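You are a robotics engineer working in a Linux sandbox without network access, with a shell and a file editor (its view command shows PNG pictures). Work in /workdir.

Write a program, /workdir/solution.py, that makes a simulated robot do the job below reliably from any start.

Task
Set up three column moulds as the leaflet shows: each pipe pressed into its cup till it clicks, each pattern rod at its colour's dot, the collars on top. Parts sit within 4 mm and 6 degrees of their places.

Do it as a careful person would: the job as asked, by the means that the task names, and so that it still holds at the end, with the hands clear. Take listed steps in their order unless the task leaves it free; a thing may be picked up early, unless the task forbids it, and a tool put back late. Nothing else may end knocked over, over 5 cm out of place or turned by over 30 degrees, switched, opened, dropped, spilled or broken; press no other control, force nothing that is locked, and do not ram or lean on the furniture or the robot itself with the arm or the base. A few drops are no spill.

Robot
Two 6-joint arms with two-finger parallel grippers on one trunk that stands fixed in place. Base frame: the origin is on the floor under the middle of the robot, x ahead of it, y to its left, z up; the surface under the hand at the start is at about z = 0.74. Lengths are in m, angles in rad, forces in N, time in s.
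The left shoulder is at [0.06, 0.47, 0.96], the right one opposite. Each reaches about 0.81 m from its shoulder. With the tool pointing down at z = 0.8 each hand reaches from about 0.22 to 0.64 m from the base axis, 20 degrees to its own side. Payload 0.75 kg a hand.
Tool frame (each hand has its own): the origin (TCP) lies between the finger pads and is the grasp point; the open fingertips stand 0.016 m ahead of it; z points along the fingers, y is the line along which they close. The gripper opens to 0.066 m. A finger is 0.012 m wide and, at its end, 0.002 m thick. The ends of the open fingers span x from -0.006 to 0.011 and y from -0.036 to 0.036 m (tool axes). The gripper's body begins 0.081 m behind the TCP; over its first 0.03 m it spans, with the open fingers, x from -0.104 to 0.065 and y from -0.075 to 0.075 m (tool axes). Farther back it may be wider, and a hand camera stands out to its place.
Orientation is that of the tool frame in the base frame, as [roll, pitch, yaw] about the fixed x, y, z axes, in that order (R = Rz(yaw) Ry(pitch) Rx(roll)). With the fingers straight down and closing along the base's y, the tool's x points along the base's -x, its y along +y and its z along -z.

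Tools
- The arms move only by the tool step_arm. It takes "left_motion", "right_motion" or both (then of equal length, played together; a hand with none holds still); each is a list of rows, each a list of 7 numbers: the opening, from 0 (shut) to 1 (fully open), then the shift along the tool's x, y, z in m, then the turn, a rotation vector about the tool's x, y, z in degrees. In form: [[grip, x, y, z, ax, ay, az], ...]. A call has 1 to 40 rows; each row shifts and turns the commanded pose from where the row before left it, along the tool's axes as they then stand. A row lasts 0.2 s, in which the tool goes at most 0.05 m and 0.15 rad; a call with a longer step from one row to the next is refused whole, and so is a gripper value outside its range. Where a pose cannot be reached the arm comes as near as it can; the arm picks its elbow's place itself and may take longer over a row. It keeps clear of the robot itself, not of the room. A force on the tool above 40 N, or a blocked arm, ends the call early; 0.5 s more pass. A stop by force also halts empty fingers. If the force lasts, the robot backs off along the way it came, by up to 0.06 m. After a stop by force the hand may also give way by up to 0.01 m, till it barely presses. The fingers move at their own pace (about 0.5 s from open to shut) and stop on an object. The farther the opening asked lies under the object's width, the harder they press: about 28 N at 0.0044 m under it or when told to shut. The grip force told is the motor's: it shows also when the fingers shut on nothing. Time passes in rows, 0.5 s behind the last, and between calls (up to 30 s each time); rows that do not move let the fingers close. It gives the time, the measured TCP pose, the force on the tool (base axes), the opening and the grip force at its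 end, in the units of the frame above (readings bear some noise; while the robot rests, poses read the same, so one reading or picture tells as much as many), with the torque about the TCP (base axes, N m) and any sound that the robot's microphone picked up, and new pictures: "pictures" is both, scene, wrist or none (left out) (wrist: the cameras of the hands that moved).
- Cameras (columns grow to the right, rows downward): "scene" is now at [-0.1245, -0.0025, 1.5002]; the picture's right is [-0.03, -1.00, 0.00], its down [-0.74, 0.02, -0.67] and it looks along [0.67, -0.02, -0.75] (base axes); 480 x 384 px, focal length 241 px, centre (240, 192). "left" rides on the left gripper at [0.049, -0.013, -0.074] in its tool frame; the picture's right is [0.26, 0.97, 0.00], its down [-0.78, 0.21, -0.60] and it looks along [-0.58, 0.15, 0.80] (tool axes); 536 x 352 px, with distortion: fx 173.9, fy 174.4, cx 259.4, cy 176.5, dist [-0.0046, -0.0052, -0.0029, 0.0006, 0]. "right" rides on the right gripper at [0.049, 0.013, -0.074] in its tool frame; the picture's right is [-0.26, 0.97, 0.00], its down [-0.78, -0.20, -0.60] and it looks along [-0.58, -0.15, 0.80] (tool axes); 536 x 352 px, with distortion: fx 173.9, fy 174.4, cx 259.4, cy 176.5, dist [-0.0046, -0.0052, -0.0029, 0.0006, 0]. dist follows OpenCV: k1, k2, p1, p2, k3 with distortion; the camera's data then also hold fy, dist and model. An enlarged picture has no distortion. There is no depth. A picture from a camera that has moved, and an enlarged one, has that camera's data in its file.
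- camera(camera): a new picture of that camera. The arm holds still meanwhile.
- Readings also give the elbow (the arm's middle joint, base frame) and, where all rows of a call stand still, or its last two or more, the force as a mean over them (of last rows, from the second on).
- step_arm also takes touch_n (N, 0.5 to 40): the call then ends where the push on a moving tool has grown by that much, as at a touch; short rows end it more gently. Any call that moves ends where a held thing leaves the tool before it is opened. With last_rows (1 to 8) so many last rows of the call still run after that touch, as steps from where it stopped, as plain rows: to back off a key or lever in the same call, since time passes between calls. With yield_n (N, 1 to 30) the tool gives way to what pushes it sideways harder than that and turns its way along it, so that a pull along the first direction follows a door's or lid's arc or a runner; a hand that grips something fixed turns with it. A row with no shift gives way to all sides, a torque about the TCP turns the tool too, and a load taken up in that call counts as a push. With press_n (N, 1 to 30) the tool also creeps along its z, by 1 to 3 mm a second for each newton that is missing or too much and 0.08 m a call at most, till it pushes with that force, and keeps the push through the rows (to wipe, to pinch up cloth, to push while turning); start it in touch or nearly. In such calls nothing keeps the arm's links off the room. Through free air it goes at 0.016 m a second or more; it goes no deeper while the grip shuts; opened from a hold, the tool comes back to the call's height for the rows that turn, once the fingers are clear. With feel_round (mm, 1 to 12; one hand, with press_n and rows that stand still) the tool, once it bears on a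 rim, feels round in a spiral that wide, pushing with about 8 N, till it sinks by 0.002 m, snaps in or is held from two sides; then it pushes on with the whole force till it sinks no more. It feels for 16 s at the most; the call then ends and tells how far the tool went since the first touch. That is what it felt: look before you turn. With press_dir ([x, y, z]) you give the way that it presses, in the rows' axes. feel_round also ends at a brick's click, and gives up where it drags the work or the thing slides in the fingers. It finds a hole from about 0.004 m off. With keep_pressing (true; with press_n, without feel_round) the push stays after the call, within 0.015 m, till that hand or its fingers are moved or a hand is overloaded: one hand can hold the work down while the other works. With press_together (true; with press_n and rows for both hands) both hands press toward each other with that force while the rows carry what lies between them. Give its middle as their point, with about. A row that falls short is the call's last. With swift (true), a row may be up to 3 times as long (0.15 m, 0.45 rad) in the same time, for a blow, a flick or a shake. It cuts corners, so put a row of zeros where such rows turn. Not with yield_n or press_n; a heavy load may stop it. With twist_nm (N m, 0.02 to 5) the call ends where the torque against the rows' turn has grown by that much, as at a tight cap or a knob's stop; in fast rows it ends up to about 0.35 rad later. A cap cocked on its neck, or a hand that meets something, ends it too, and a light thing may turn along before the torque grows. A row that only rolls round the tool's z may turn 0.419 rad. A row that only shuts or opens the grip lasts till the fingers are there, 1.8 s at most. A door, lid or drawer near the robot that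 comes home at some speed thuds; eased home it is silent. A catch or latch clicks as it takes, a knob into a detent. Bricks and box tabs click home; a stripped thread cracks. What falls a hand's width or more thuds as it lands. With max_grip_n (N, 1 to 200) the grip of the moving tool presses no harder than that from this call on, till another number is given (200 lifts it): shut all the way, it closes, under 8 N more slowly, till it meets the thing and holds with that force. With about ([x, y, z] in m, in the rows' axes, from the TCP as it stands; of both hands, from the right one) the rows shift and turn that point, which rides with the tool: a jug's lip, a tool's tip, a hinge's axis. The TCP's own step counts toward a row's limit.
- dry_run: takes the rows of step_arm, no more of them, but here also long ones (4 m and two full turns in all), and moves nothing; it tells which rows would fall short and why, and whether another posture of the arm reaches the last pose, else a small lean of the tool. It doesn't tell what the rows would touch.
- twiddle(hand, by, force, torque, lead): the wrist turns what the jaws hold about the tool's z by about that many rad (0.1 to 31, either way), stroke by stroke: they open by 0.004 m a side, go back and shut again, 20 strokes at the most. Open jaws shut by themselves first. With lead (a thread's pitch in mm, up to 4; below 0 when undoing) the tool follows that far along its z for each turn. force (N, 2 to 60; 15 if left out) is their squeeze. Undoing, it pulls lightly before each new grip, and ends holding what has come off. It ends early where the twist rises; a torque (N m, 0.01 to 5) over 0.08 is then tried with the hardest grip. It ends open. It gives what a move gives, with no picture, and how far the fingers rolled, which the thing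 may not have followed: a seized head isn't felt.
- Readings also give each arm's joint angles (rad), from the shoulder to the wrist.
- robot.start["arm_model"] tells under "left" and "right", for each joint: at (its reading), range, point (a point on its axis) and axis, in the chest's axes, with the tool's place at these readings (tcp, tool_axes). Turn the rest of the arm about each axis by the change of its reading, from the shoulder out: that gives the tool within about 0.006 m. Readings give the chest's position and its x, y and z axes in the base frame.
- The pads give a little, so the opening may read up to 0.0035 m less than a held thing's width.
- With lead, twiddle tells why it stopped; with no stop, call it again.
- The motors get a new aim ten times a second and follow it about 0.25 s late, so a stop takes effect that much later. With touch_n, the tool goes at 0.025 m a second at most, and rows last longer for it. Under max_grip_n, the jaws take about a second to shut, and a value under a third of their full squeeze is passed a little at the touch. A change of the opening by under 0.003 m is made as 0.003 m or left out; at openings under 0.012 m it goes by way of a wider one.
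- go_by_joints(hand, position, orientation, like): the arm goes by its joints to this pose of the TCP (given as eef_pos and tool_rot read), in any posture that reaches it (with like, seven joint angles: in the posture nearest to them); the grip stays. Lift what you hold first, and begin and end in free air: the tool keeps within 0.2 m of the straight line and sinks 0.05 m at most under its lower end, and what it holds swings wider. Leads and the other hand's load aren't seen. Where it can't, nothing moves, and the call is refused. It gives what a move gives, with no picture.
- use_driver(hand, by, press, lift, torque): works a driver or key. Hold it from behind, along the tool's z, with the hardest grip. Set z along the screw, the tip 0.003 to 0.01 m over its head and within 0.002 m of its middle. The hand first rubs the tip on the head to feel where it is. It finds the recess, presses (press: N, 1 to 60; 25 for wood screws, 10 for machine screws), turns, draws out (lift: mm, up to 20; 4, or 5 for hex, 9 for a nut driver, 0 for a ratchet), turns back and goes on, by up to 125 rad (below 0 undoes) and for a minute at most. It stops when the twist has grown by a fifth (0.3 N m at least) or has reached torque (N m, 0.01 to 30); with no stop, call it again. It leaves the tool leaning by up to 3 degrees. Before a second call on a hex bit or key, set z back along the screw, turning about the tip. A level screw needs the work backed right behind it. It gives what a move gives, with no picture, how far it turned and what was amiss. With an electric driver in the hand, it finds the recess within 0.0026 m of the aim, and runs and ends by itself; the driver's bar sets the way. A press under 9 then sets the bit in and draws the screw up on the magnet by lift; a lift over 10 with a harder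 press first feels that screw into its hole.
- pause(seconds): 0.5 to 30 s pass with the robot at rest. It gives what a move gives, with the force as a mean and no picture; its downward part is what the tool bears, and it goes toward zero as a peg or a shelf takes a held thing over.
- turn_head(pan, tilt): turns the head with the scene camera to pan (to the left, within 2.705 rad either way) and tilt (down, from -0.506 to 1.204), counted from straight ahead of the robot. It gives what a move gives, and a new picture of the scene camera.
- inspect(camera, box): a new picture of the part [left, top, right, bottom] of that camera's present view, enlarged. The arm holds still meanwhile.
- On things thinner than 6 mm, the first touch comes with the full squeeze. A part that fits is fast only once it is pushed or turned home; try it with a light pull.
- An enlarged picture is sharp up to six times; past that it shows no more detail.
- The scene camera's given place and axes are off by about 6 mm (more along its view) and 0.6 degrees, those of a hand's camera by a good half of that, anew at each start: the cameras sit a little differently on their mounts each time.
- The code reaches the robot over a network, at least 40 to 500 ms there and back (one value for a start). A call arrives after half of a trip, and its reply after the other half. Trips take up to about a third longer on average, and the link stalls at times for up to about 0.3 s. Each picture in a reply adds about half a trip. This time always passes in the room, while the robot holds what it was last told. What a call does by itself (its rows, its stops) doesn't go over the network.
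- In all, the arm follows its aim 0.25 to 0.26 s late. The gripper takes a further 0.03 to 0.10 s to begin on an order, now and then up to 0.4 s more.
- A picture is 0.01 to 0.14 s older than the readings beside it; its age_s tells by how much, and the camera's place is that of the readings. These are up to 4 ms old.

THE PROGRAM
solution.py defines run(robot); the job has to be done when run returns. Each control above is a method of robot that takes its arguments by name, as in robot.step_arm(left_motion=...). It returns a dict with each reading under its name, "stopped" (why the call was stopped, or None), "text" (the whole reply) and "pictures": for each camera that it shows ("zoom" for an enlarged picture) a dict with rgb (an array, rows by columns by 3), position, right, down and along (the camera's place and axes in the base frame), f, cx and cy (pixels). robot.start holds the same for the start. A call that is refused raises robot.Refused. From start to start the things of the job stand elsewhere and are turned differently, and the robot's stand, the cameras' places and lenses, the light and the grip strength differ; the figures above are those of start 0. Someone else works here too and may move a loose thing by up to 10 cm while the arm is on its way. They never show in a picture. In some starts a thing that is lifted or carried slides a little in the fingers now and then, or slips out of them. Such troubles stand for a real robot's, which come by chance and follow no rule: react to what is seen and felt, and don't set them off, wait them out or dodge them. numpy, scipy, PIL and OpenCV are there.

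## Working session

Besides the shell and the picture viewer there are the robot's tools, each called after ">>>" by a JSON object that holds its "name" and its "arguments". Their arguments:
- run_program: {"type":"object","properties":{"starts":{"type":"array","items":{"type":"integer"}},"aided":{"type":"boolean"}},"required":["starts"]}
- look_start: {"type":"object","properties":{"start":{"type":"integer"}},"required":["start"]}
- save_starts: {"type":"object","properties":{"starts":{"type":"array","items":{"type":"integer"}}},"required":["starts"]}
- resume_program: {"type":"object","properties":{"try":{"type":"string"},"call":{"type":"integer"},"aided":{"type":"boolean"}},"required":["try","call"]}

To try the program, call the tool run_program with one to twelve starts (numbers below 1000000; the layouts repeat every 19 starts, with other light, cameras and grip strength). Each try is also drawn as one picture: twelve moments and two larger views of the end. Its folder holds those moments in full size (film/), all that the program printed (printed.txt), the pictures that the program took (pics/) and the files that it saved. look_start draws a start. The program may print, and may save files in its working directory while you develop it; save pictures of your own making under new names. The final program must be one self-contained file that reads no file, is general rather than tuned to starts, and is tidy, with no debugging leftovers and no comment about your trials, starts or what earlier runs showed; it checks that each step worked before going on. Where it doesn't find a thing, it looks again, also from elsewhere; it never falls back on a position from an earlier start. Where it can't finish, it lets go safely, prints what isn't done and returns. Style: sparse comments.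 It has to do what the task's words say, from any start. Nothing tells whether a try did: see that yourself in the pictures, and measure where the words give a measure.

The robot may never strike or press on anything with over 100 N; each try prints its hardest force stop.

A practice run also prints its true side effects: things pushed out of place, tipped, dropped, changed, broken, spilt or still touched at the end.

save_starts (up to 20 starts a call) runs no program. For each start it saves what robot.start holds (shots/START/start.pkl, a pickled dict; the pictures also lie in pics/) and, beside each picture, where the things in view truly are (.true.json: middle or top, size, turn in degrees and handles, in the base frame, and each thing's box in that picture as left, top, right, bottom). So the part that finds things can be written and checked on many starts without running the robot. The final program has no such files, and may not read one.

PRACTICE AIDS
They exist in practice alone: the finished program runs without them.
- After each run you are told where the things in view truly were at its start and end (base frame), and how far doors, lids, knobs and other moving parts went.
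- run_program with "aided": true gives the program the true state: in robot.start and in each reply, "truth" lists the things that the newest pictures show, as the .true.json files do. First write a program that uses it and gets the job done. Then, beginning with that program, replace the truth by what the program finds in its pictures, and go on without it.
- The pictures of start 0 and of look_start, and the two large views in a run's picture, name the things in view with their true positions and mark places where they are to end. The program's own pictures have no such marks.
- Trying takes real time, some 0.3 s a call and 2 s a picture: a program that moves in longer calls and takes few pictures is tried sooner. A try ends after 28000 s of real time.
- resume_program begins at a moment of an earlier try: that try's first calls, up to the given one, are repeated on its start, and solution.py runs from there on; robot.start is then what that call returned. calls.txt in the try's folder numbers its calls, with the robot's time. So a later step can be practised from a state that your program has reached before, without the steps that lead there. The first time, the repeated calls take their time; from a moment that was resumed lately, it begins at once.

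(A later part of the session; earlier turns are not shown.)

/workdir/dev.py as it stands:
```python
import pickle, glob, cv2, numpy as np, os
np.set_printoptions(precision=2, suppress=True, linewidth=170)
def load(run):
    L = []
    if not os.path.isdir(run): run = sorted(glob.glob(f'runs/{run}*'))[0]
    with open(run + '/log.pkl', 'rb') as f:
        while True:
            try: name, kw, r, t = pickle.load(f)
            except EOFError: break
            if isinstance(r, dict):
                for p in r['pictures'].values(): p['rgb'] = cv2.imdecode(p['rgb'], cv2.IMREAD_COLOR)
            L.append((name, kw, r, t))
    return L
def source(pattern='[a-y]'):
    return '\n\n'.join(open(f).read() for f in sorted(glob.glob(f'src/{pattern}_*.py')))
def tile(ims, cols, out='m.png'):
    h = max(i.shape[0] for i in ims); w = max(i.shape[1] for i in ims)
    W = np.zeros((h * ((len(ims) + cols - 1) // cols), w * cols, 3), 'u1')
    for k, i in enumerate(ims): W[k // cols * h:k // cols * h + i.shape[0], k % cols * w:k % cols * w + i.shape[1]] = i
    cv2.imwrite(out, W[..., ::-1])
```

```bash
cd /workdir && cat src/h_job.py
```

```text
# ---------------------------------------------------------------- the job

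LOOK_OUTS = [(0.3, 0.1), (0.5, 0.2), (0.3, 0.4), (0.52, 0.45)]


def station(arm, x, y, z):
    """A tool pose that points down, headed away from the shoulder."""
    return shift(x, y, z) @ turn(2, np.arctan2(y - arm.shoulder[1, 3], x - arm.shoulder[0, 3])) @ turn(1, np.pi)


def aligned(tool, local, foot, axis=UP):
    """The tool pose near `tool` in which a held part has its foot on a point and lies along an axis."""
    held = (tool @ local)[:3, 2]
    tool = twist(np.r_[0, 0, 0, unit(cross(held, axis)) * angle(held, axis)]) @ tool
    return shift(*foot - (tool @ local)[:3, 3]) @ tool


def over(arm, thing, tool, margin):
    """The tool pose from which the open fingers slide round a thing to `tool`."""
    up = unit(UP - tool[:3, 1] * tool[2, 1])
    tips = carry(tool, np.array([(-0.002, 0, 0.016), (0.008, 0, 0.016)]))
    return shift(*up * ((cloud([thing]) @ up).max() - (tips @ up).min() + margin)) @ tool


def slips(local):
    """Covariances of a part that slides and swings between the pads, from hardly to far."""
    pinch = inv(local) @ shift(*PINCH)
    return [spread(np.array([1, 0.1, 1]) * slide, np.array([0.1, 1, 0.1]) * swing, pinch)
            for slide, swing in ((0.1, 0.25), (1.5, 3), (5, 12))]


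def shoves(thing):
    return [lying_spread(thing.shape, thing.pose, slide, swing) for slide, swing in ((0.1, 0.1), (3, 3), (8, 8))]


class Job(World):
    def __init__(self, robot):
        super().__init__(robot)
        picture = robot.turn_head(pan=-0.1, tilt=0.86)["pictures"]["scene"]
        self.head.local, self.scene = camera_pose(picture), View(picture, self.eye)
        self.checked, self.tries = False, Counter()

    # ---- looking

    def enlarged(self, left, top, zoom):
        size = self.scene.size / zoom
        corner = np.clip([left, top], 0, self.scene.size - size)
        return self.robot.inspect(camera="scene", box=np.r_[corner, corner + size].astype(int).tolist())["pictures"]["zoom"]

    def overview(self):
        uv = self.scene.project(np.array(list(product(*WORKSPACE, (TABLE, TABLE + 0.14)))))
        low, high, tile = np.maximum(uv.min(0), 0), np.minimum(uv.max(0), self.scene.size), self.scene.size / 3
        starts = [np.linspace(a, b - size, int(np.ceil((b - a) / (size - 3)))) for a, b, size in zip(low, high, tile)]
        return View(stitch([self.enlarged(left, top, 3) for left, top in product(*starts)]), self.eye)

    def close_up(self, point):
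        return View(self.enlarged(*self.scene.project(point[None])[0] - self.scene.size / 12, 6), self.eye)

    def hand_view(self, arm):
        view = View(self.robot.camera(camera=arm.name)["pictures"][arm.name], arm.camera)
        if not arm.held:
            self.check_mount(view, arm)
        return view

    def scan(self, view, focus=None):
        """Corrects all estimates by a picture, the clearest evidence first. Returns whether the thing in focus was seen."""
        pipes = [thing.pose[:3, 3] for thing in self.things() if thing.shape is PIPE]
        fits = {thing: self.fit_to(view, thing) for thing in self.things()
                if thing.shape is not CUP or all(norm(foot - thing.pose[:3, 3]) > 0.023 for foot in pipes)}
        seen = {}
        for thing in sorted(fits, key=lambda thing: -fits[thing].share * fits[thing].quality ** 2):
            if fits[thing].share < 0.1 and thing is not focus:
                continue
            if thing.parent in self.arms:
                seen[thing] = self.follow_shift(view, thing, slips(thing.local))
            elif thing is focus and thing.slot is None:
                seen[thing] = self.follow_shift(view, thing, shoves(thing))
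            else:
                seen[thing] = self.track(view, thing)
            thing.doubts = 0 if seen[thing] else thing.doubts + (seen[thing] is False)
        return seen.get(focus)

    def look(self, arm, focus=None):
        return self.scan(self.hand_view(arm), focus)

    def watch(self, arm, thing):
        """Measures a part against what is round it, from the hand and from the head."""
        return {self.look(arm, thing), self.scan(self.close_up(thing.pose[:3, 3]), thing)}

    def loose(self):
        return [thing for thing in self.things([self.board]) if thing.slot is None and thing.parent not in self.arms]

    def survey(self):
        view = self.overview()
        self.scan(view)
        for thing in self.loose():
            if thing.doubts:
                thing.lose()
        self.search(view)
        for slot in range(3):
            top = next(filter(None, [self.seated(slot, name) for name in reversed(PARTS)]), None)
            if top and top.doubts and not self.missing() and self.scan(self.close_up(top.middle), top) is False:
                top.lose()
                self.search(view)

    def hunt(self):
        """Looks for what is missing: from the head with the arms out of the way, then from the hands."""
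        for arm in self.arms:
            self.park(arm)
        self.survey()
        for arm, (x, y) in product(self.arms[::-1], LOOK_OUTS):
            if self.missing() and not arm.held:
                arm.grip = 1
                self.travel(arm, station(arm, x, y * arm.side, 1.0))
                view = self.hand_view(arm)
                self.scan(view)
                self.search(view)
        for thing in self.missing():
            thing.hunted = True

    # ---- moving

    def park(self, arm):
        goal = station(arm, 0.27, 0.6 * arm.side, 1.05)
        if norm(goal[:3, 3] - arm.pose[:3, 3]) > 0.06:
            arm.follow(Flight(self, arm).to(goal))

    def travel(self, arm, goal):
        self.park(self.arms[arm is self.arms[0]])
        arm.follow(Flight(self, arm).to(goal))

    def check_side(self, arm, thing):
        if thing.shape in (CUP, COLLAR) and self.is_other_way_up(self.hand_view(arm), thing):
            thing.turn_over()
            raise Setback(f"a {thing.shape.name} is the other way up")

    def sight(self, arm, thing):
        seen = self.look(arm, thing)
        if seen is None or not seen and self.ghosts_at(thing.middle):
            seen = self.scan(self.close_up(thing.middle), thing) or thing.doubts == 0
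        if not seen:
            self.ghosts.append(thing.middle)
            thing.lose()
            self.search(self.hand_view(arm), share=0.7)
            raise Setback(f"a {thing.shape.name} is not where it was")

    def reach(self, arm, thing, goal):
        """Brings the open hand to the pose goal(), till the pictures agree."""
        for _ in range(3):
            arm.glide(goal())
            self.sight(arm, thing)
            miss = untwist(inv(arm.pose @ shift(*PINCH)) @ goal() @ shift(*PINCH))
            if (np.abs(miss) < np.r_[2.5 * MM, 1.7 * MM, 2.5 * MM, [2 * DEG] * 3]).all():
                return

    def pick(self, arm, thing, site, hold):
        part, tool = PARTS[thing.shape.name], site.stance(arm, hold)[1]
        width = thing.shape.width(carry(hold, PINCH)[2])
        sunk = max(0, 2.5 * MM - headroom(finger_solids(tool, part.gape)[:2]))
        hold = inv(thing.pose) @ tool @ shift(z=-sunk / max(-tool[2, 2], 0.5))
        arm.grip = part.gape / FULL_OPENING
        self.travel(arm, over(arm, thing, thing.pose @ hold, 0.035))
        thing.doubts += 1
        self.sight(arm, thing)
        if norm(carry(thing.pose - site.pose, thing.shape.middle)) > 0.015 or angle(thing.pose[:3, 2], site.pose[:3, 2]) > 9 * DEG:
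            raise Setback(f"a {thing.shape.name} lies otherwise than it seemed")
        self.reach(arm, thing, lambda: over(arm, thing, thing.pose @ hold, 0.008))
        self.check_side(arm, thing)
        self.reach(arm, thing, lambda: thing.pose @ hold)
        arm.set_grip(0)
        if not max(width - 5 * MM, 1 * MM) < arm.opening < width + 2.5 * MM:
            arm.set_grip(part.gape)
            self.ghosts.append(thing.middle)
            thing.lose()
            raise Setback(f"the fingers missed a {thing.shape.name}")
        local = inv(arm.pose) @ thing.pose
        if thing.shape is PIPE and local[2, 2] > 0:
            local = local @ PIPE.end_over_end
        pinch = shift(*PINCH)
        local = pinch @ twist(np.r_[0, 0, 0, cross(local[:3, 2], unit(local[:3, 2] * [1, 0, 1]))]) @ inv(pinch) @ local
        local[1, 3] = 0
        thing.put(arm, local, spread((1.5, 0.5, 1.5), (0.6, 2.5, 0.6), inv(local) @ pinch))
        arm.held, arm.held_at, thing.moves = thing, arm.opening, thing.moves + 1

    def lift(self, arm, rise):
        arm.glide(shift(z=rise) @ arm.pose)
        if self.look(arm, arm.held):
            self.check_side(arm, arm.held)

    def stance(self, arm, site):
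        tool = site.stance(arm, inv(arm.held.local))[1]
        if tool is None:
            raise Setback(f"a {arm.held.shape.name} is badly held")
        return tool

    def bring(self, arm, tool):
        self.travel(arm, shift(z=0.022) @ tool)
        self.watch(arm, arm.held)

    def line_up(self, arm, foot, tolerance, axis=UP):
        """Brings the held part to the point foot(), till the pictures agree."""
        thing = arm.held
        for _ in range(4):
            arm.glide(aligned(arm.pose, thing.local, foot(), axis))
            self.watch(arm, thing)
            if norm((foot() - thing.pose[:3, 3]) * [1, 1, 0.5]) < tolerance and angle(thing.pose[:3, 2], axis) < 2 * DEG:
                return

    def release(self, arm, parent, local, cov):
        thing, arm.held = arm.held, None
        thing.put(parent, local, cov)
        arm.set_grip(PARTS[thing.shape.name].gape)
        self.look(arm, thing)
        arm.glide(over(arm, thing, arm.pose, 0.03))

    def set_down(self, arm, site):
        thing, tool = arm.held, self.stance(arm, site)
        axis, foot = (tool @ thing.local)[:3, 2:].T
        self.bring(arm, tool)
        if any(other.doubts for other in self.loose()):
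            self.survey()
        if not self.has_room(thing.shape, site.pose, -0.01, [thing]):
            raise Setback("the place is taken")
        self.line_up(arm, lambda: foot + 0.006 * UP, 5 * MM, axis)
        arm.glide(aligned(arm.pose, thing.local, np.r_[thing.pose[:2, 3], foot[2] - 2 * MM], axis), free=False)
        self.look(arm)
        pose = settled(thing.shape, thing.pose)
        self.release(arm, None, pose, lying_spread(thing.shape, pose, 1.5, 1))

    def put_aside(self, arm):
        thing, slot = arm.held, self.slot_under(arm.held.shape, arm.held.pose)
        self.lift(arm, 0.01 if slot is None else max(PARTS[thing.shape.name].clear - self.height(thing), 0) + 0.01)
        hold = inv(thing.local)
        for poses in thing.shape.rests:
            sites = free_sites(self, thing, poses[::3], 10)
            site = min(sites, key=lambda site: site.stance(arm, hold)[0] + 3 * norm(site.pose[:3, 3] - thing.middle), default=None)
            if site and site.stance(arm, hold)[1] is not None:
                return self.set_down(arm, site)
        self.let_go(arm)

    def let_go(self, arm):
        """Lowers the held part onto whatever lies below it."""
        thing, flight = arm.held, Flight(self, arm)
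        way = (shift(z=-depth) @ arm.pose for depth in np.arange(0, 0.5, 0.004))
        with suppress(Setback):
            arm.glide(next(tool for tool in way if flight.room(arm.joints_for(tool)) < 0.008), free=False)
        self.release(arm, None, thing.pose, spread(3, 3))
        thing.lose()

    def roll(self, thing, arm, tool, way):
        """Rolls a lying part a little way with the shut fingertips."""
        offset, arm.grip, thing.moves = tool[:3, 3] - thing.middle, 0, thing.moves + 1

        def at(out, up):
            return shift(*thing.middle + offset - tool[:3, 3] + out * way + up * UP) @ tool

        self.travel(arm, at(0, 0.035))
        self.sight(arm, thing)
        self.reach(arm, thing, lambda: at(0, 0.008))
        try:
            arm.glide(at(0, -4 * MM), at(0.045, -4 * MM), stride=0.003, free=False)
        finally:
            thing.lose()
            arm.glide(shift(z=0.04) @ arm.pose)

    # ---- the moulds

    def axis_point(self, slot, height, names=("pipe", "cup")):
        """The point at a height on the axis of what already stands in a slot."""
        point = carry(self.board.pose, np.r_[SLOTS[slot], height])
        socket = next(filter(None, [self.seated(slot, name) for name in names]), None)
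        if socket:
            point[:2] = carry(socket.pose, (height - PARTS[socket.shape.name].seat) * UP)[:2]
        return point

    def height(self, thing):
        return carry(inv(self.board.pose), thing.pose[:3, 3])[2]

    def unsettle(self, slot):
        """What stands in a slot has play in it, and leans with what touches it."""
        socket = self.seated(slot, "pipe") or self.seated(slot, "cup")
        if socket:
            socket.loosen(spread((0.4, 0.4, 0), (0.6, 0.6, 0)))

    def lower(self, arm, slot, level, stride):
        """Lets the held part down on a slot's axis. Returns how far it sank."""
        before = self.height(arm.held)
        arm.glide(*[aligned(arm.pose, arm.held.local, self.axis_point(slot, z)) for z in (before - 1 * MM, level)],
                  stride=stride, free=False)
        self.unsettle(slot)
        self.watch(arm, arm.held)
        return before - self.height(arm.held)

    def insert(self, arm, slot):
        """Lowers the held part into a slot, and lines it up anew wherever it sticks."""
        thing, part = arm.held, PARTS[arm.held.shape.name]
        for again in range(6):
            if again or self.height(thing) > part.inside:
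                self.line_up(arm, lambda: self.axis_point(slot, part.mouth + 7 * MM), 2.5 * MM)
                self.lower(arm, slot, max(part.seat - 2 * MM, part.mouth - 9 * MM), 0.004)
            while part.seat + 3 * MM < self.height(thing) < part.inside:
                if self.lower(arm, slot, max(part.seat - 1 * MM, self.height(thing) - 0.04), 0.008) < 1.5 * MM:
                    break
            if self.height(thing) < min(part.seat + 0.01, part.inside):
                return
        if thing.shape is PIPE:
            self.seated(slot, "cup").slot = None
        raise Setback(f"a {thing.shape.name} did not go in")

    def fit(self, arm, source, target):
        thing, part, slot = arm.held, PARTS[arm.held.shape.name], target.slot
        if source.slot != slot or self.height(thing) > part.inside:
            self.lift(arm, source.rise)
            self.bring(arm, aligned(self.stance(arm, target), thing.local, self.axis_point(slot, part.clear)))
            if part.clear > part.mouth:
                self.line_up(arm, lambda: self.axis_point(slot, part.clear + 6 * MM, ["rod"]), 3 * MM)
        self.insert(arm, slot)
        for force in (12, 16, 20, 24, 28) if thing.shape is PIPE else ():
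            if not thing.clicked:
                with suppress(Setback):
                    arm.press(force)
        foot = carry(inv(self.board.pose), self.axis_point(slot, part.seat))
        self.unsettle(slot)
        thing.slot, thing.fittings = slot, thing.fittings + 1
        self.release(arm, self.board, shift(*foot), spread((0.8, 0.8, 0.7), 0.7))
        if self.watch(arm, thing) - {None} == {False}:
            thing.lose()
            raise Setback(f"a {thing.shape.name} does not sit in its place")
        if thing.shape is CUP:
            self.check_side(arm, thing)
        if thing.shape is PIPE and not thing.clicked and thing.fittings < 3:
            thing.slot = None
            raise Setback("a pipe did not click")

    def open_steps(self, name):
        """The slots that are ready for a kind of part, the farthest first, each with the parts that suit it."""
        def distance(slot):
            return min(norm(self.axis_point(slot, 0, ()) - arm.shoulder[:3, 3]) for arm in self.arms)

        earlier = list(PARTS)[:list(PARTS).index(name)]
        for slot in sorted(range(3), key=distance, reverse=True):
            if not self.seated(slot, name) and all(self.seated(slot, before) for before in earlier):
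                yield slot, [thing for thing in self.loose() if thing.shape.name == name
                             and (name != "rod" or thing.shape.tint == self.dots[slot])]

    def carry_out(self, thing, arm, hold, source, target):
        self.pick(arm, thing, source, hold)
        if target.slot is None:
            self.lift(arm, source.rise)
            self.set_down(arm, target)
        else:
            self.fit(arm, source, target)

    def plan_step(self, slot, things):
        """A move toward filling a slot; whatever has fallen on the slot comes first."""
        seat = self.axis_point(slot, 0, ())[:2]
        strays = [thing for thing in self.loose() if norm(cloud([thing])[:, :2] - seat, axis=1).min() < 0.034]
        for choice in [strays] if strays else ([thing for thing in things if thing.moves], things):
            move = plan_move(self, [thing for thing in choice if thing in things], slot)
            move = move or next(filter(None, (plan_aside(self, thing) for thing in strays)), None)
            if move:
                return partial(self.carry_out, *move)

    def plan_room(self, slot, things):
        """For a part that can't be taken: a roll into the open, or a move of its neighbour."""
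        near = cKDTree(np.vstack([cloud(things), self.axis_point(slot, 0, ())])[:, :2])
        for thing in self.loose():
            if near.query(cloud([thing])[:, :2])[0].min() < 0.045:
                plan, action = (plan_roll, self.roll) if thing in things else (plan_aside, self.carry_out)
                move = plan(self, thing)
                if move:
                    return partial(action, *move)

    def next_action(self):
        for name in PARTS if self.board.known else ():
            for plan, (slot, things) in product((self.plan_step, self.plan_room), self.open_steps(name)):
                action = things and self.tries[name, slot] < 14 and plan(slot, things)
                if action:
                    self.tries[name, slot] += 1
                    return action

    def advance(self):
        """Makes one move, or a last check of the table. Returns False once nothing is left to do."""
        for arm in self.arms:
            if arm.held:
                self.put_aside(arm)
        if not all(thing.hunted for thing in self.missing()):
            self.hunt()
        elif any(thing.doubts > 1 for thing in self.loose()):
            self.survey()
            return True
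        action = self.next_action()
        if not action and self.checked:
            return False
        self.checked = not action
        (action or self.hunt)()
        return True

    def recover(self):
        for arm in self.arms:
            if arm.held:
                with suppress(Setback):
                    arm.set_grip(0)
            if arm.has_lost():
                thing, arm.held = arm.held, None
                thing.lose()

    def start(self):
        for arm in self.arms:
            arm.take_over()
        self.hunt()
        if not self.board.known:
            return
        for arm in self.arms:
            self.park(arm)
        self.map_clutter(self.overview())
        for arm in self.arms:
            self.travel(arm, station(arm, 0.33, arm.side * max(arm.side * self.board.middle[1] + 0.15, 0.02), 1.0))
            self.look(arm)

    def finish(self):
        for arm, step in product(self.arms, (self.put_aside, self.let_go, self.park)):
            if arm.held or step == self.park:
                with suppress(Setback):
                    step(arm)
        for name, slot in product(PARTS, range(3)):
            thing = self.seated(slot, name)
            if not thing:
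                print(f"not done: the {name} of mould {slot + 1} from the left is not in place")
            elif thing.shape is PIPE and not thing.clicked:
                print(f"not done: the pipe of mould {slot + 1} from the left has not clicked")

    def work(self):
        with suppress(Setback):
            self.start()
        setbacks = 0
        for _ in range(120):
            try:
                if setbacks > 30 or not self.advance():
                    break
            except Exception as why:
                print("setback:", why)
                setbacks += 1
                self.recover()
        self.finish()


def run(robot):
    Job(robot).work()
```

```bash
cd /workdir && cat src/e_arm.py src/g_plan.py
```

```text
# ---------------------------------------------------------------- an arm: where it truly is, and how to move it

def camera_pose(picture):
    T = shift(*picture["position"])
    T[:3, :3] = Rotation.from_matrix(np.array([picture["right"], picture["down"], picture["along"]]).T).as_matrix()
    return T


STIFFNESS = np.array([80, 220, 300, 30, 80, 15])
SLACK, COUNT = 4e-3, 1.53e-3
PINCH = np.array([3, 0, 9]) * MM


def lag(q):
    """How far each joint sags past its command, and how far friction keeps it behind."""
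    load = weight_torques(links(q))
    return (np.array([0, 0.8 + 2.75 * load[1], 8, 10 * load[3], 3.5, 0]) * 1e-3,
            np.array([4.7, 2.2 + 1.6 * abs(load[1]), 8, 2.3, 2.5, 4.4]) * 1e-3)


class Arm:
    def __init__(self, robot, belief, name):
        self.robot, self.belief, self.name = robot, belief, name
        self.side = 1 if name == "left" else -1
        self.shoulder = shift(0.06, 0.47 * self.side, 0.96)
        self.base = Frame(belief, None, self.shoulder, spread(4, 0.2))
        # joint reading errors: six lasting ones, and six that change with the posture
        self.errors = np.zeros(12)
        self.index = belief.claim(self, np.diag(np.repeat([1.2 * DEG, SLACK], 6) ** 2))
        self.q = self.joints_in(robot.start)
        self.opening, self.grip, self.held, self.held_at = robot.start[name + "_opening"], 1.0, None, 0
        self.aim, self.sense, self.trim = self.q, np.zeros(6), np.zeros(6)
        mount = inv(self.pose) @ camera_pose(robot.start["pictures"][name])
        self.camera = Frame(belief, self, mount, spread((2.2, 2.2, 3), 0.3))

    def joints_in(self, reply):
        s = -self.side
        return np.delete(reply[self.name + "_joint angles"], 2) * [s, 1, 1, s, 1, s]

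    def frames(self, q=None):
        return self.base.pose @ links((self.q if q is None else q) + self.errors[:6] + self.errors[6:])

    @property
    def pose(self):
        return self.frames()[6]

    def joints_for(self, T):
        return solve_joints(inv(self.base.pose) @ T) - self.errors[:6] - self.errors[6:]

    def correct(self, change):
        self.errors = self.errors + change

    def jacobian(self):
        J = self.base.jacobian()
        J[:, self.index] = np.tile(joint_motions(self.frames(), np.zeros(3)), 2)
        return J

    def take_readings(self, reply):
        q = self.joints_in(reply)
        kept = np.exp(-np.abs(q - self.q).max() / 0.5)
        passing = np.arange(self.index.start + 6, self.index.stop)
        self.belief.transform(passing, kept * np.eye(len(self.belief.cov))[passing])
        self.belief.cov[passing, passing] += (1 - kept ** 2) * SLACK ** 2 + COUNT ** 2 / 4
        self.errors[6:] *= kept
        self.q, self.opening = q, reply[self.name + "_opening"]

    def solids(self, q=None):
        return arm_solids(self.frames(q), self.opening)

    def take_over(self):
        """Makes the robot's commanded pose a known one."""
        self.aim, self.sense, self.trim = self.q - lag(self.q)[0], np.zeros(6), np.zeros(6)
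        T = self.shoulder @ links(self.aim)[6]
        angles = Rotation.from_matrix(T[:3, :3]).as_euler("xyz")
        with suppress(self.robot.Refused):
            self.take_readings(self.robot.go_by_joints(hand=self.name, position=T[:3, 3].tolist(), orientation=angles.tolist()))

    def send(self, aims):
        """Commands joint angles, a row each."""
        rows = []
        for aim in aims:
            while True:
                step = untwist(inv(links(self.aim)[6]) @ links(aim)[6])
                part = 1 / np.ceil(max(norm(step[:3]) / 0.046, norm(step[3:]) / 0.14, 1))
                reached = self.aim + part * (aim - self.aim)
                step = untwist(inv(links(self.aim)[6]) @ links(reached)[6])
                rows.append([self.grip, *step[:3].tolist(), *(step[3:] / DEG).tolist()])
                self.aim = reached
                if part == 1:
                    break
        rows.append([self.grip] + [0] * 6)
        for first in range(0, len(rows), 40):
            reply = self.robot.step_arm(**{self.name + "_motion": rows[first:first + 40]})
            self.take_readings(reply)
            if self.held and any(sound in str(reply.get("heard")) for sound in ("snap", "click")):
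                self.held.clicked = True
            if reply["stopped"]:
                self.take_over()
                raise Setback(str(reply["stopped"]).split(";")[0])
            if self.has_lost():
                self.take_over()
                raise Setback(f"a {self.held.shape.name} slipped out of the fingers")

    def has_lost(self):
        return self.held and self.opening < 0.5 * self.held_at

    def lead(self, q):
        """The command that brings the joints to q against their sag and friction."""
        sag, friction = lag(q)
        return q - sag + friction * self.sense + self.trim

    def follow(self, path, stride=0.035, free=True):
        """Goes through joint angles; in free air it learns from how far it falls short."""
        aims, q = [], self.q
        for target in path:
            step = target - q
            self.sense = np.where(np.abs(step) > 0.3 * COUNT, np.sign(step), self.sense)
            count = 1 + int(max(norm(links(target)[6, :3, 3] - links(q)[6, :3, 3]) / stride, np.abs(step).max() / (4 * stride)))
            for k in range(1, count + 1):
                self.trim *= np.exp(-np.abs(step).max() / count / 0.4)
                aims.append(self.lead(q + step * k / count))
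            q = target
        self.send(aims)
        if free:
            self.trim = np.clip(self.trim + 0.4 * (q - self.q), -0.012, 0.012)

    def glide(self, *poses, stride=0.012, free=True):
        """Moves the tool along straight lines."""
        path = []
        for start, end in zip((self.pose, *poses), poses):
            step = untwist(inv(start) @ end)
            count = 1 + int(norm(step[:3]) / 0.03)
            path += [self.joints_for(start @ twist(step * k / count)) for k in range(1, count + 1)]
        self.follow(np.clip(path, LOW - 0.02, HIGH + 0.02), stride, free)

    def press(self, force):
        """Bears straight down for a moment, through the give of the joints."""
        frames = links(self.q)
        give = joint_motions(frames, carry(frames[6], PINCH))[:3].T @ (-force * UP) / STIFFNESS
        self.send([self.lead(self.q) + part * give for part in (0.4, 0.7, 0.9, 1, 1, 1, 1, 0.4, 0)])

    def set_grip(self, opening):
        self.grip = float(np.clip(opening / FULL_OPENING, 0, 1))
        self.send([self.aim] * 2)
# ---------------------------------------------------------------- grasps and paths

class Part:
    """How a kind of part is held and fitted. Heights are in mm over the board's foot, or over the part's own."""

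    def __init__(self, gape, grips, tilt, spare_grips, seat, mouth, clear):
        self.gape, self.seat, self.mouth, self.clear = np.array([gape, seat, mouth, clear]) * MM
        self.inside = self.mouth - 3.5 * MM
        self.holds = list(product(grips, range(0, tilt + 1, 10)))
        self.spare_holds = list(product(spare_grips, range(-165, 181, 15)))


PARTS = {"cup": Part(66, [17], 50, [11], seat=11.5, mouth=18.5, clear=18.5),
         "pipe": Part(62, [40, 55, 70, 85], 80, [25, 50], seat=16.5, mouth=33.5, clear=33.5),
         "rod": Part(36, [127], 80, [40, 70, 100, 127], seat=16.5, mouth=116.5, clear=116.5),
         "collar": Part(66, [19], 50, [17], seat=107, mouth=116.5, clear=156.5)}
SPINS = turn(2, np.arange(0, 360, 5) * DEG)
MARGIN = 0.028


@lru_cache(None)
def holds_of(shape, spare):
    """Poses of the tool in a part's frame; the spare ones serve only to move or turn it on the table."""
    part = PARTS[shape.name]
    holds = [shift(z=height * MM) @ turn(1, np.pi - tilt * DEG) @ shift(*-PINCH)
             for height, tilt in part.holds + (part.spare_holds if spare else [])]
    return [hold for hold in holds if gap([(solid, hold) for solid in HAND_BODY], shape.points) > 12 * MM]


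def strain(q):
    room = np.minimum(q - LOW, HIGH - q)
    cost = (1 - np.clip(room / [0.3, 0.12, 0.4, 0.4, 0.45, 0.3], 0, 1)) ** 2 @ [1, 1.5, 2.5, 1, 1.5, 1]
    return np.where(room.min(-1) > 0, cost + 0.12 * q[..., 3] ** 2 + 0.06 * q[..., 5] ** 2, np.inf)


def gap(solids, points):
    near = points[norm(points - solids[0][1][:3, 3], axis=1) < 0.33]
    return min(solid.distance(carry(inv(T), near)).min() for solid, T in solids) if len(near) else 1.0


def headroom(solids):
    """Height over the table and over the robot's own platform."""
    corners = np.vstack([carry(T, solid.corners) for solid, T in solids])
    return np.minimum(corners[:, 2] - TABLE, np.maximum(corners[:, 0] - PLATFORM_FRONT, corners[:, 2] - PLATFORM_TOP)).min()


def cloud(things):
    return np.vstack([np.zeros((0, 3))] + [carry(thing.pose, thing.shape.points) for thing in things])


def obstacles(world, but):
    return np.vstack([PLATFORM_EDGE, cloud(world.things(but))])


class Site:
    """A place where a part is picked up or put down, with what stands around it."""

    def __init__(self, world, thing, pose, slot=None, shut=False):
        part = PARTS[thing.shape.name]
        snug = world.sockets(slot, thing.shape)
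        self.pose, self.slot, self.gape, self.clutter = pose, slot, 0 if shut else part.gape, world.clutter
        self.poses = pose @ (np.vstack([SPINS, PIPE.end_over_end @ SPINS]) if thing.shape is PIPE and pose[2, 2] < 0.9 else SPINS)
        self.rise = 0.025 if slot is None else part.clear - part.seat + 0.01
        self.others, self.snug = obstacles(world, [thing, *snug]), cloud(snug)
        self.best = {}

    def stance(self, arm, hold):
        """The cost and the tool pose of the best way round to hold the part here."""
        key = arm, hold.tobytes()
        if key not in self.best:
            tools = self.poses @ hold
            lowest = (tools[:, 2, :3] @ HAND_CORNERS.T).min(1) + tools[:, 2, 3]
            tools = tools[(np.abs(tools[:, 2, 1]) < 0.6) & (lowest > TABLE)]
            q = arm.joints_for(tools)
            costs = np.maximum(strain(q), strain(arm.joints_for(shift(z=self.rise + 0.015) @ tools)))
            costs += 3 * tools[:, 2, 1] ** 2 + 0.2 * (1 + tools[:, 2, 2])
            best = np.inf, None
            for i in np.argsort(costs):
                if costs[i] >= best[0]:
                    break
                cost = costs[i] + self.crowding(arm_solids(arm.frames(q[i]), self.gape)[:-1])
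                best = (cost, tools[i]) if cost < best[0] else best
            self.best[key] = best
        return self.best[key]

    def crowding(self, solids):
        tips = headroom(solids[:2])
        room = min(headroom(solids[2:]), gap(solids, self.others), gap(solids[4:], self.snug))
        if tips < -2 * MM or room < 3 * MM:
            return np.inf
        return (4 * max(0, 1 - room / 0.022) ** 2 + 0.7 * max(0, 1 - gap(solids, self.clutter) / 0.015) ** 2
                + 0.4 * max(0, 1 - tips / 0.003))


def fitting_cost(arm, shape, hold):
    """A part is fitted best with an upright hand whose camera sees its lower end."""
    seen = carry(inv(hold @ arm.camera.local), circle(16) * 0.024)
    out = np.clip((np.abs(seen[:, 1]) / seen[:, 2] - 0.85) / 0.15, 0, 1).mean()
    return 1.5 * out + 1 + hold[2, 2]


def site_of(world, thing):
    return Site(world, thing, thing.pose, world.slot_under(thing.shape, thing.pose))


def free_sites(world, thing, poses, count):
    """Places on bare table, near both shoulders and well apart from everything."""
    spots = np.array(list(product(np.arange(0.28, 0.6, 0.015), np.arange(-0.5, 0.4, 0.015))))
    taken = cKDTree(np.vstack([cloud(world.things([thing])), world.clutter])[:, :2])
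    room = taken.query(spots)[0]
    reach = np.hypot(spots[:, 0] - 0.06, np.abs(spots[:, 1]) + 0.47)
    chosen = []
    for i in np.argsort(np.maximum(reach, 0.56) - 1.5 * np.minimum(room, 0.085)):
        if room[i] > 0.045 and len(chosen) < count and all(norm(spots[i] - other) > 0.5 / count for other in chosen):
            chosen.append(spots[i])
    poses = [shift(*spot) @ pose for spot, pose in product(chosen, poses)]
    return [Site(world, thing, pose) for pose in poses if taken.query(carry(pose, thing.shape.points)[:, :2])[0].min() > 0.015]


def cheapest(world, thing, source, targets, bound=np.inf):
    """(cost, arm, hold, target) of the best move from a site; each target comes with the cost that is left from it."""
    best = bound, None, None, None
    for left, target in sorted(targets, key=lambda entry: entry[0]):
        fitted = target.slot is not None
        spare = not fitted and (target.pose[2, 2] < 0.9 or source.pose[2, 2] < 0.9 and thing.moves > 0)
        for arm, hold in product(world.arms, holds_of(thing.shape, spare)):
            cost = left + (fitting_cost(arm, thing.shape, hold) if fitted else 0)
            for site in (source, target):
                if cost < best[0]:
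                    cost += site.stance(arm, hold)[0]
            best = (cost, arm, hold, target) if cost < best[0] else best
    return best


def plan_move(world, things, slot):
    """The next move toward filling a slot, if need be by way of the table, standing or lying."""
    best, move = np.inf, None
    routes = [(thing, site_of(world, thing), [(0, Site(world, thing, world.seat(slot, thing.shape), slot))]) for thing in things]
    for rest, good_enough in ((None, 0), (0, 2), (1, 10)):
        for thing, source, targets in routes if best > good_enough else ():
            if rest in range(len(thing.shape.rests)):
                poses = thing.shape.rests[rest][::2]
                targets += [(cheapest(world, thing, spot, targets, best)[0] + 1.5, spot)
                            for spot in free_sites(world, thing, poses, (10, 4)[rest])]
            cost, arm, hold, target = cheapest(world, thing, source, targets, best)
            if cost < best:
                best, move = cost, (thing, arm, hold, source, target)
    return move


def plan_aside(world, thing):
    """The move that takes a part to bare table."""
    source = site_of(world, thing)
    for poses in thing.shape.rests:
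        _, arm, hold, target = cheapest(world, thing, source, [(0, spot) for spot in free_sites(world, thing, poses[::3], 6)])
        if arm:
            return thing, arm, hold, source, target


def plan_roll(world, thing):
    """The arm, the tool pose and the way to roll a lying part toward where it can be grasped."""
    across, best, roll = unit(cross(thing.pose[:3, 2], UP)), np.inf, None
    for way in (across, -across) if abs(thing.pose[2, 2]) < 0.06 else ():
        there = Site(world, thing, shift(*0.06 * way) @ thing.pose)
        crest = Site(world, thing, shift(*thing.middle + (thing.middle[2] - TABLE) * UP - 0.008 * way), shut=True)
        if world.has_room(thing.shape, there.pose, -5 * MM, [thing]):
            left = min(there.stance(arm, hold)[0] for arm, hold in product(world.arms, holds_of(thing.shape, True)))
            for arm, tilt in product(world.arms, (0, 20, 40)):
                cost, tool = crest.stance(arm, turn(1, np.pi - tilt * DEG) @ shift(-0.003, 0, -0.016))
                if left + cost < best:
                    best, roll = left + cost, (thing, arm, tool, way)
    return roll


class Flight:
    """The way of a hand, and of what it holds, from where it is to a tool pose."""

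    def __init__(self, world, arm):
        self.arm, self.points, self.clutter = arm, obstacles(world, [arm.held]), world.clutter
        self.unseen = 0.13 if world.missing() else 0

    def solids(self, q):
        frames, held = self.arm.frames(q), self.arm.held
        load = [(solid, frames[6] @ held.local) for solid in held.shape.solids] if held else []
        return arm_solids(frames, self.arm.opening)[:-1] + load

    def room(self, q):
        solids = self.solids(q)
        height = headroom(solids)
        return min(max(height + 0.008 - self.unseen, min(height, 0.01)), gap(solids, self.points), gap(solids, self.clutter) + 0.01)

    def raised(self, T, level):
        heights = np.linspace(T[2, 3], level, 1 + int(np.ceil(max(level - T[2, 3], 0) / 0.04)))
        return [np.clip(self.arm.joints_for(shift(z=z - T[2, 3]) @ T), LOW, HIGH) for z in heights]

    def leg(self, start, end):
        """The clearance, the way up and the way down of a crossing on the lowest level that is clear."""
        best = -np.inf, None, None
        for level in np.arange(min(start[2, 3], end[2, 3]), 1.16, 0.03):
            up, down, least = self.raised(start, level), self.raised(end, level)[::-1], MARGIN
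            for q in between(up[-1], down[0]):
                least = min(least, self.room(q))
                if least <= best[0]:
                    break
            best = (least, up, down) if least > best[0] + 0.001 else best
            if least >= MARGIN:
                break
        return best

    def exposure(self, path):
        """How far and how high the held part goes, counted more over other things and near the clutter."""
        held = self.arm.held
        poses = [self.arm.frames(q)[6] @ held.local for a, b in zip(path, path[1:]) for q in between(a, b)]
        middles = np.array([carry(T, held.shape.middle) for T in poses])
        heights = np.array([carry(T, held.shape.points)[:, 2].min() - TABLE for T in poses])
        above = (cKDTree(self.points[:, :2]).query(middles[:, :2])[0] < 0.035) | (cKDTree(self.clutter).query(middles)[0] < 0.11)
        return norm(np.diff(middles, axis=0), axis=1) @ (0.03 + heights + 0.15 * above)[1:]

    def to(self, goal):
        """Joint angles to go through. A held part stays low and goes round things where it can."""
        least, up, down = self.leg(self.arm.pose, goal)
        ways = [(least, up + down)]
        for spot in np.vstack([circle(8) * 0.11, circle(6) * 0.2]) if self.arm.held else ():
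            via = shift(*spot) @ shift(z=0.03 - headroom(self.solids(down[-1]))) @ goal
            q = self.arm.joints_for(via)
            if strain(q) < 3 and self.room(q) >= MARGIN:
                first, rise, there = self.leg(self.arm.pose, via)
                second, climb, descent = self.leg(self.arm.frames(there[0])[6], goal)
                ways.append((min(first, second), rise + climb + descent))
        least, path = min(ways, key=lambda way: self.exposure(way[1]) - 5 * way[0]) if self.arm.held else ways[0]
        if least < 0.003:
            raise Setback("no clear way")
        return path[1:]


def between(a, b):
    return np.linspace(a, b, 3 + int(np.abs(b - a) @ [0.6, 0.5, 0.4, 0.15, 0.25, 0.08] / 0.02))
```

```bash
cd /workdir && cat src/z_dev.py; cat t_re.py; cat tr.py; cat ed.py; cat build.py; cat x_drop.py; ls runs | tail -12
```

```text
import pickle as _pickle, time as _time, traceback as _tb, sys as _sys
_run = run
_LOG = [None]
class _Log:
    def __init__(s, robot):
        s._r = robot; s.Refused = robot.Refused; s.start = robot.start; s._f = open('log.pkl', 'wb'); s._n = 0; s._t = _time.time()
        if len(robot.start.get('pictures') or {}) < 3:
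            s.start = dict(robot.pause(seconds=0.5)); s.start['pictures'] = {c: robot.camera(camera=c)['pictures'][c] for c in ('scene', 'left', 'right')}
        s._put('start', {}, s.start); _LOG[0] = s
    def _put(s, name, kw, r):
        if isinstance(r, dict):
            r = dict(r); r['pictures'] = {c: {k: (cv2.imencode('.png', v)[1] if k == 'rgb' else v) for k, v in p.items()} for c, p in (r.get('pictures') or {}).items()}
        _pickle.dump((name, kw, r, _time.time() - s._t), s._f); s._f.flush()
    def __getattr__(s, name):
        def f(**kw):
            s._n += 1
            try: r = getattr(s._r, name)(**kw)
            except s.Refused as e:
                s._put(name, kw, str(e)); raise
            s._put(name, kw, r); return r
        return f
def _note(kind, **kw):
    if _LOG[0]: _LOG[0]._put('#' + kind, kw, None)
def _stack():
    f = _sys._getframe(2); out = []
    while f: out.append(f.f_code.co_name); f = f.f_back
    return [n for n in out[::-1] if n not in ('run', 'work', '<module>', 'g', '<lambda>', '_track', '_follow')][-5:]
_Fit = Fit; _last = [None]
class Fit(_Fit):
    def __init__(s, *a, **k): _Fit.__init__(s, *a, **k); _last[0] = s
_track0 = World.track
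def _track(w, view, thing, *a, **k):
    r = _track0(w, view, thing, *a, **k); f = _last[0]
    if f.share > 0.05:
        A = [w.board] + w.parts; J = thing.jacobian_from(w.board)
        _note('track', i=A.index(thing), r=r, q=f.quality, share=f.share, surprise=f.surprise, pose=thing.pose, fit=f.pose, cam=view.camera.pose, board=w.board.pose,
              all=[t.pose for t in A], held=thing.local if thing.parent in w.arms else None, slot=thing.slot, uv=f.edges.uv.astype('f4'), found=f.found, sd=np.sqrt(np.abs(np.diag(J @ w.belief.cov @ J.T))), size=view.size, stack=_stack())
    return r
World.track = _track
_follow0 = Arm.follow
def _follow(a, path, *r, **k):
    q0, T0, trim = a.q, a.pose, a.trim.copy()
    try: return _follow0(a, path, *r, **k)
    finally: _note('follow', arm=a.name, q0=q0, want=np.array(path[-1]), q=a.q, aim=a.aim, sense=a.sense, trim=trim, T0=T0, T=a.pose, Twant=a.frames(np.array(path[-1]))[6], k=dict(k, r=r), err=a.errors, stack=_stack())
Arm.follow = _follow
_press0 = Arm.press
def _press(a, force):
    try: _press0(a, force)
    finally: _note('press', force=force, heard=a.held.clicked)
Arm.press = _press
def run(robot):
    try: _run(_Log(robot))
    except Exception: print(_tb.format_exc()[-900:])
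_search0 = World.search
def _search(w, view, **kw):
    M = w.missing(); t0 = _time.process_time(); _search0(w, view, **kw); A = [w.board] + w.parts
    if M: _note('search', i=[A.index(t) for t in M], known=[t.known for t in M], pose=[t.pose for t in M], middle=[t.middle for t in M], board=w.board.pose, head=view.camera is w.eye, t=_time.process_time() - t0,
                all=[t.pose for t in A], allknown=[t.known for t in A], slots=[t.slot for t in A], cam=view.camera.pose, clutter=w.clutter.astype('f4'), dots=w.dots, q=[a.q for a in w.arms])
World.search = _search
_carry0 = Job.carry_out
def _carry(j, thing, arm, hold, source, target):
    _note('move', i=([j.board] + j.parts).index(thing), arm=arm.name, hold=hold, src=source.pose, dst=target.pose, slot=target.slot, cost=(source.stance(arm, hold)[0], target.stance(arm, hold)[0]), board=j.board.pose)
    try: _carry0(j, thing, arm, hold, source, target)
    except Setback as e: _note('setback', why=str(e)); raise
Job.carry_out = _carry
_roll0 = Job.roll
def _roll(j, thing, arm, tool, way):
    print('roll', arm.name, thing.middle.round(3), way.round(2), tool[:3, 2].round(2)); _roll0(j, thing, arm, tool, way)
Job.roll = _roll
_adv1 = Job.advance
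def _advance(j):
    try: return _adv1(j)
    except Setback: raise
    except Exception: print(_tb.format_exc()[-500:]); raise
Job.advance = _advance
"""t_re.py RUN n [n..] : repeat a logged search offline"""
from tr import *
import types,time
exec(source('[a-g]')); exec(open('viz.py').read())
def rebuild(C,n):
    k=[k for m,k in C[n]['notes'] if m=='search'][0]; w=World(types.SimpleNamespace(start=C[0]['r'])); A=[w.board]+w.parts
    for i,(t,p,kn,s) in enumerate(zip(A,k['all'],k['allknown'],k['slots'])):
        if kn and i not in k['i']: t.lay(p,spread(0.7,0.5)); t.slot=s
    w.dots=k['dots']; w.board.shape=board_shape(w.dots); w.clutter=k['clutter']
    for a,q in zip(w.arms,k['q']): a.q=q
    if k['head']:
        m=n
        while C[m-1]['name']=='inspect' and C[m-1]['r']['pictures']['zoom']['f']<1000: m-=1
        w.head.local=k['cam']; w.eye.put(w.head,np.eye(4),spread(0.5,0.03)); v=View(stitch([C[j]['r']['pictures']['zoom'] for j in range(m,n+1)]),w.eye)
    else:
        name=C[n]['kw']['camera']; a=w.arms[name=='right']; a.opening=[c for c in C[:n] if c['name']=='step_arm'][-1]['r'][name+'_opening']
        a.base.put(None,k['cam']@inv(a.camera.pose)@a.base.pose,spread(1,0.1)); w.belief.cov[a.index]*=0.01; w.belief.cov[:,a.index]*=0.01; v=View(C[n]['r']['pictures'][name],a.camera)
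    return w,v,k
if __name__=='__main__':
  ims=[]
  for arg in sys.argv[1:]:
    run,ns=arg.split(':'); C=calls(run)
    for n in map(int,ns.split(',')):
        w,v,k=rebuild(C,n); M=w.missing(); log=[]
        cred=World.is_credible
        def ic(w,view,mask,shape,fit): r=cred(w,view,mask,shape,fit); log.append((fit.quality,'%s%s %d° q%.2f s%.2f !%.1f %s'%(shape.name[0],f(carry(inv(w.board.pose)@fit.pose,shape.middle)/MM,0),np.degrees(np.arccos(np.clip(fit.pose[2,2],-1,1))),fit.quality,fit.share,fit.surprise,'ok' if r else 'NO'))); return r
        World.is_credible=ic; t0=time.time(); w.search(v); World.is_credible=cred
        print(run,n,'t%.0f'%(time.time()-t0),[(label(t),t.known) for t in M],'|',' | '.join(s for q,s in sorted(log)[::-1][:5]))
        im=overlay(w,v,1.5 if k['head'] else 1.4,[t for t in M if t.known] or [w.board],f'{n}')
        if k['head']: c=(v.project(w.board.middle[None]-[0.04,0,0])[0]*1.5).astype(int); im=im[max(c[1]-260,0):c[1]+230,max(c[0]-375,0):c[0]+375]
        ims.append(im)
  tile(ims,2)
"""tr.py RUN [from to] : timeline;  tr.py RUN p N N N : overlays of the pictures of calls N"""
from dev import *
import sys
exec(source('a'))
NAMES=['B','rr','rb','ry','k0','k1','k2','c0','c1','c2','p0','p1','p2']
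def calls(run):
    C=[]
    for name,kw,r,t in load(run):
        if name[0]=='#': C[-1]['notes'].append((name[1:],kw))
        else: C.append(dict(name=name,kw=kw,r=r,t=t,notes=[]))
    return C
def f(v,n=1): return '('+' '.join('%.*f'%(n,x) for x in v)+')'
def describe(k,end):
    rel=inv(end['board'])@(end['all'][k['i']] if 'all' in end else k['pose']); p=rel[:3,3]/MM; p[0]-=8
    if abs(p[0])<40 and abs(p[1])<125: p[1]=(p[1]+44)%88-44
    return '%s%s q%.2f s%.2f !%.1f %s tilt%s'%(NAMES[k['i']],{True:'+',False:'X',None:'?'}[k['r']],k['q'],k['share'],k['surprise'],f(p),f(rel[:2,2]/DEG))+(' hold%s%s'%(f(k['held'][:3,3]/MM),f([np.degrees(np.arctan2(k['held'][0,2],-k['held'][2,2])),k['held'][1,2]/DEG])) if k['held'] is not None else '')
def picture(c,scale=1.5,text=''):
    p=list(c['r']['pictures'].values())[0]; im=cv2.resize(p['rgb'],None,fx=scale,fy=scale,interpolation=cv2.INTER_CUBIC)
    last={k['i']:k for n,k in c['notes'] if n=='track' and tuple(k['size'])==p['rgb'].shape[1::-1]}
    for k in last.values():
        for u,o in zip(k['uv'],k['found']): cv2.circle(im,tuple(((u+.5)*scale*16-8).astype(int)),13,((0,255,0) if k['r'] else (255,255,0)) if o else (255,0,255),-1,cv2.LINE_AA,4)
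    cv2.putText(im,text,(4,16),0,0.6,(255,255,0),1,cv2.LINE_AA); return im
if __name__=='__main__':
  C=calls(sys.argv[1])
  if len(sys.argv)>2 and sys.argv[2] in 'pP':
    N=[int(a) for a in sys.argv[3:]]
    if sys.argv[2]=='P':
        for c in C: c['notes']=[]
    tile([picture(C[n],1.5 if len(N)>2 else 2,str(n)) for n in N],2 if len(N)<7 else 3)
  else:
    a,b=(int(sys.argv[2]),int(sys.argv[3])) if len(sys.argv)>3 else (0,9999)
    for n,c in list(enumerate(C))[a:b+1]:
        r=c['r']; s=''
        if isinstance(r,str): print(n,c['name'],'REFUSED',r); continue
        if c['name']=='step_arm':
            h='left' if 'left_motion' in c['kw'] else 'right'; F=[k for m,k in c['notes'] if m=='follow']
            s='%s rows%d op%.1f F%s'%(h[0],len(c['kw'][h+'_motion']),r[h+'_opening']/MM,f(r[h+'_contact_force'],0))
            for k in F: s+=' %s move%s miss%s'%('>'.join(x for x in k['stack'][-2:] if x[0]!='_'),f((k['Twant']-k['T0'])[:3,3]/MM),f((k['T']-k['Twant'])[:3,3]/MM))
            s+=''.join(' press%d'%k['force'] for m,k in c['notes'] if m=='press')
            if r['stopped']: s+=' STOP '+r['stopped'][:60]
            for line in r['text'].split('\n'):
                if 'heard' in line: s+=' ['+line[:100]+']'
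        elif c['name'] in('camera','inspect'):
            T=[k for m,k in c['notes'] if m=='track']; last={k['i']:k for k in T}
            if not T: continue
            key=[k for k in last.values() if k['held'] is not None]
            if not key and 'pick' in T[0]['stack'] or 'release' in T[0]['stack'] or not key and 'fit' in T[0]['stack']: key=[k for k in T if k['i']][:1]
            s='   '+c['name'][0]+' '+' '.join(NAMES[i]+{True:'+',False:'X',None:'?'}[k['r']] for i,k in last.items() if k['r'] is False or i==0)+' | '+'; '.join(describe(k,T[-1]) for k in key)
        else: s=c['name']
        print(n,s)
def sub(fn,a,b):
    import glob
    fn=glob.glob(f'/workdir/src/{fn}_*.py')[0] if len(fn)==1 else fn
    s=open(fn).read(); assert s.count(a)==1,(fn,a,s.count(a)); open(fn,'w').write(s.replace(a,b))
def between(fn,a,b,new):
    import glob
    fn=glob.glob(f'/workdir/src/{fn}_*.py')[0] if len(fn)==1 else fn
    s=open(fn).read(); assert s.count(a)==1,(fn,a,s.count(a)); i=s.index(a); j=s.index(b,i+1) if b else len(s); open(fn,'w').write(s[:i]+new+s[j:])
import sys,os,glob
from dev import source
s=source('[a-y]')
if 'final' not in sys.argv: s+='\n\n'+open('src/z_dev.py').read()
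for a in sys.argv[1:]:
    if a.endswith('.py'): s+='\n\n'+open(a).read()
compile(s,'solution.py','exec'); open('solution.py','w').write(s)
os.makedirs('builds',exist_ok=True); n=max(int(os.path.basename(r)[:3]) for r in glob.glob('runs/*'))+1; open(f'builds/{n:03d}.py','w').write(s); print('built for run',n,len(s.splitlines()),'lines')
_drop = dict(at=None, left=dict(cup=1, pipe=2, rod=2, collar=2), rng=None)
_get0 = _Log.__getattr__
def _get(s, name):
    f = _get0(s, name)
    if name != 'step_arm' or _drop['at'] is None: return f
    def g(**kw):
        key = next(iter(kw)); rows = kw[key]; k = int(len(rows) * _drop['at']); _drop['at'] = None
        kw[key] = (rows[:k] + [[1.0] + r[1:] for r in (rows[k:k + 2] + [[0] * 7] * 4)[:4]] + [[0] * 7] * 4)[-40:]
        r = dict(f(**kw)); r['stopped'] = 'test drop'; return r
    return g
_Log.__getattr__ = _get
_bring0 = Job.bring
def _bring(j, arm, tool):
    if _drop['rng'] is None: _drop['rng'] = np.random.default_rng(int(abs(j.robot.start['pictures']['scene']['position'][0]) * 1e7))
    rng, name = _drop['rng'], arm.held.shape.name
    if _drop['left'][name] and rng.uniform() < 0.5:
        _drop['left'][name] -= 1; j.park(j.arms[arm is j.arms[0]]); _drop['at'] = rng.uniform(0.4, 0.92)
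    _bring0(j, arm, tool)
Job.bring = _bring
019_start23
019_start24
020_start21
021_start21
022_start26
022_start27
022_start28
022_start29
022_start30
022_start31
022_start32
022_start33
```

```bash
cd /workdir && export OMP_NUM_THREADS=1 && python3 tr.py 022_start33 552 600 | cut -c1-220 && python3 tr.py 022_start33 p 559 575 && ls -la m.png
```

```text
552    c  | 
553 r rows2 op66.0 F(0 -0 0) reach>glide move(-3.4 -2.9 -5.8) miss(-0.4 1.0 -3.1)
554    c  | 
555 r rows2 op66.0 F(3 1 -2) reach>glide move(0.4 -1.0 3.6) miss(-0.3 1.6 -2.7)
556    c  | 
558 r rows3 op66.0 F(-4 -0 2) reach>glide move(0.4 -1.5 -22.1) miss(0.4 0.9 0.1)
559    c k0X | 
561 r rows25 op66.0 F(2 -0 0) hunt>park move(-506.2 -75.7 283.0) miss(1.7 0.0 -0.8)
567    i B+ | 
568 r rows18 op66.0 F(-1 -0 1) pick>travel move(503.6 74.8 -229.9) miss(-0.1 3.2 -6.8)
569    c  | k0+ q0.96 s1.00 !0.7 (249.9 -314.3 -0.9) tilt(-0.0 0.0)
570 r rows3 op66.0 F(-4 1 1) reach>glide move(0.0 -3.9 -18.8) miss(1.6 -1.3 -1.2)
571    c  | 
573 r rows4 op66.0 F(-2 0 2) reach>glide move(-1.6 1.2 -24.2) miss(1.7 0.3 -0.9)
574    c k0X | 
575    i  | p0+ q0.97 s0.49 !0.1 (1.7 -0.2 15.1) tilt(0.1 -0.0)
577 r rows25 op66.0 F(2 -1 0) hunt>park move(-506.0 -75.9 284.0) miss(1.1 -0.9 -1.9)
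583    i B+ | 
584 r rows18 op66.0 F(-5 -2 1) pick>travel move(503.3 76.6 -228.9) miss(-3.5 1.2 -9.6)
585    c  | k0+ q0.96 s1.00 !0.5 (249.9 -314.3 -0.9) tilt(-0.0 0.0)
586 r rows3 op66.0 F(-4 0 2) reach>glide move(3.3 -1.8 -16.8) miss(-0.2 -1.0 0.1)
587    c  | 
589 r rows4 op66.0 F(-3 0 2) reach>glide move(0.3 1.0 -24.8) miss(0.9 -0.9 0.8)
590    c  | 
591 r rows3 op56.2 F(-3 -1 2)
592 r rows4 op56.2 F(4 0 -2) lift>glide move(0.0 -0.0 25.1) miss(1.4 -0.1 -0.7)
593    c  | k0+ q0.93 s0.84 !0.7 (251.7 -315.8 23.7) tilt(-0.2 0.0) hold(18.5 -0.0 20.8)(-50.3 0.1)
595 r rows40 op56.2 F(0 0 0)
596 r rows2 op56.2 F(1 -0 1) bring>travel move(-246.7 218.9 155.3) miss(3.0 -1.0 -1.8)
597    c B? | k0+ q0.75 s0.84 !0.8 (5.8 -1.5 176.1) tilt(-0.1 0.5) hold(18.8 -0.1 20.5)(-50.5 0.1)
598    i B? | k0+ q0.98 s0.70 !2.3 (6.1 -2.8 176.7) tilt(-0.1 0.4) hold(19.0 0.0 19.8)(-50.5 0.1)
599 r rows3 op56.2 F(2 -1 1) line_up>glide move(-3.4 1.6 -14.2) miss(2.7 -0.4 -1.7)
600    c B? | k0+ q0.78 s0.84 !0.6 (4.9 -1.4 160.9) tilt(-0.1 0.2) hold(19.1 -0.0 19.9)(-50.6 0.1)
-rw-r--r-- 1 agent agent 1513340 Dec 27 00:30 m.png
```

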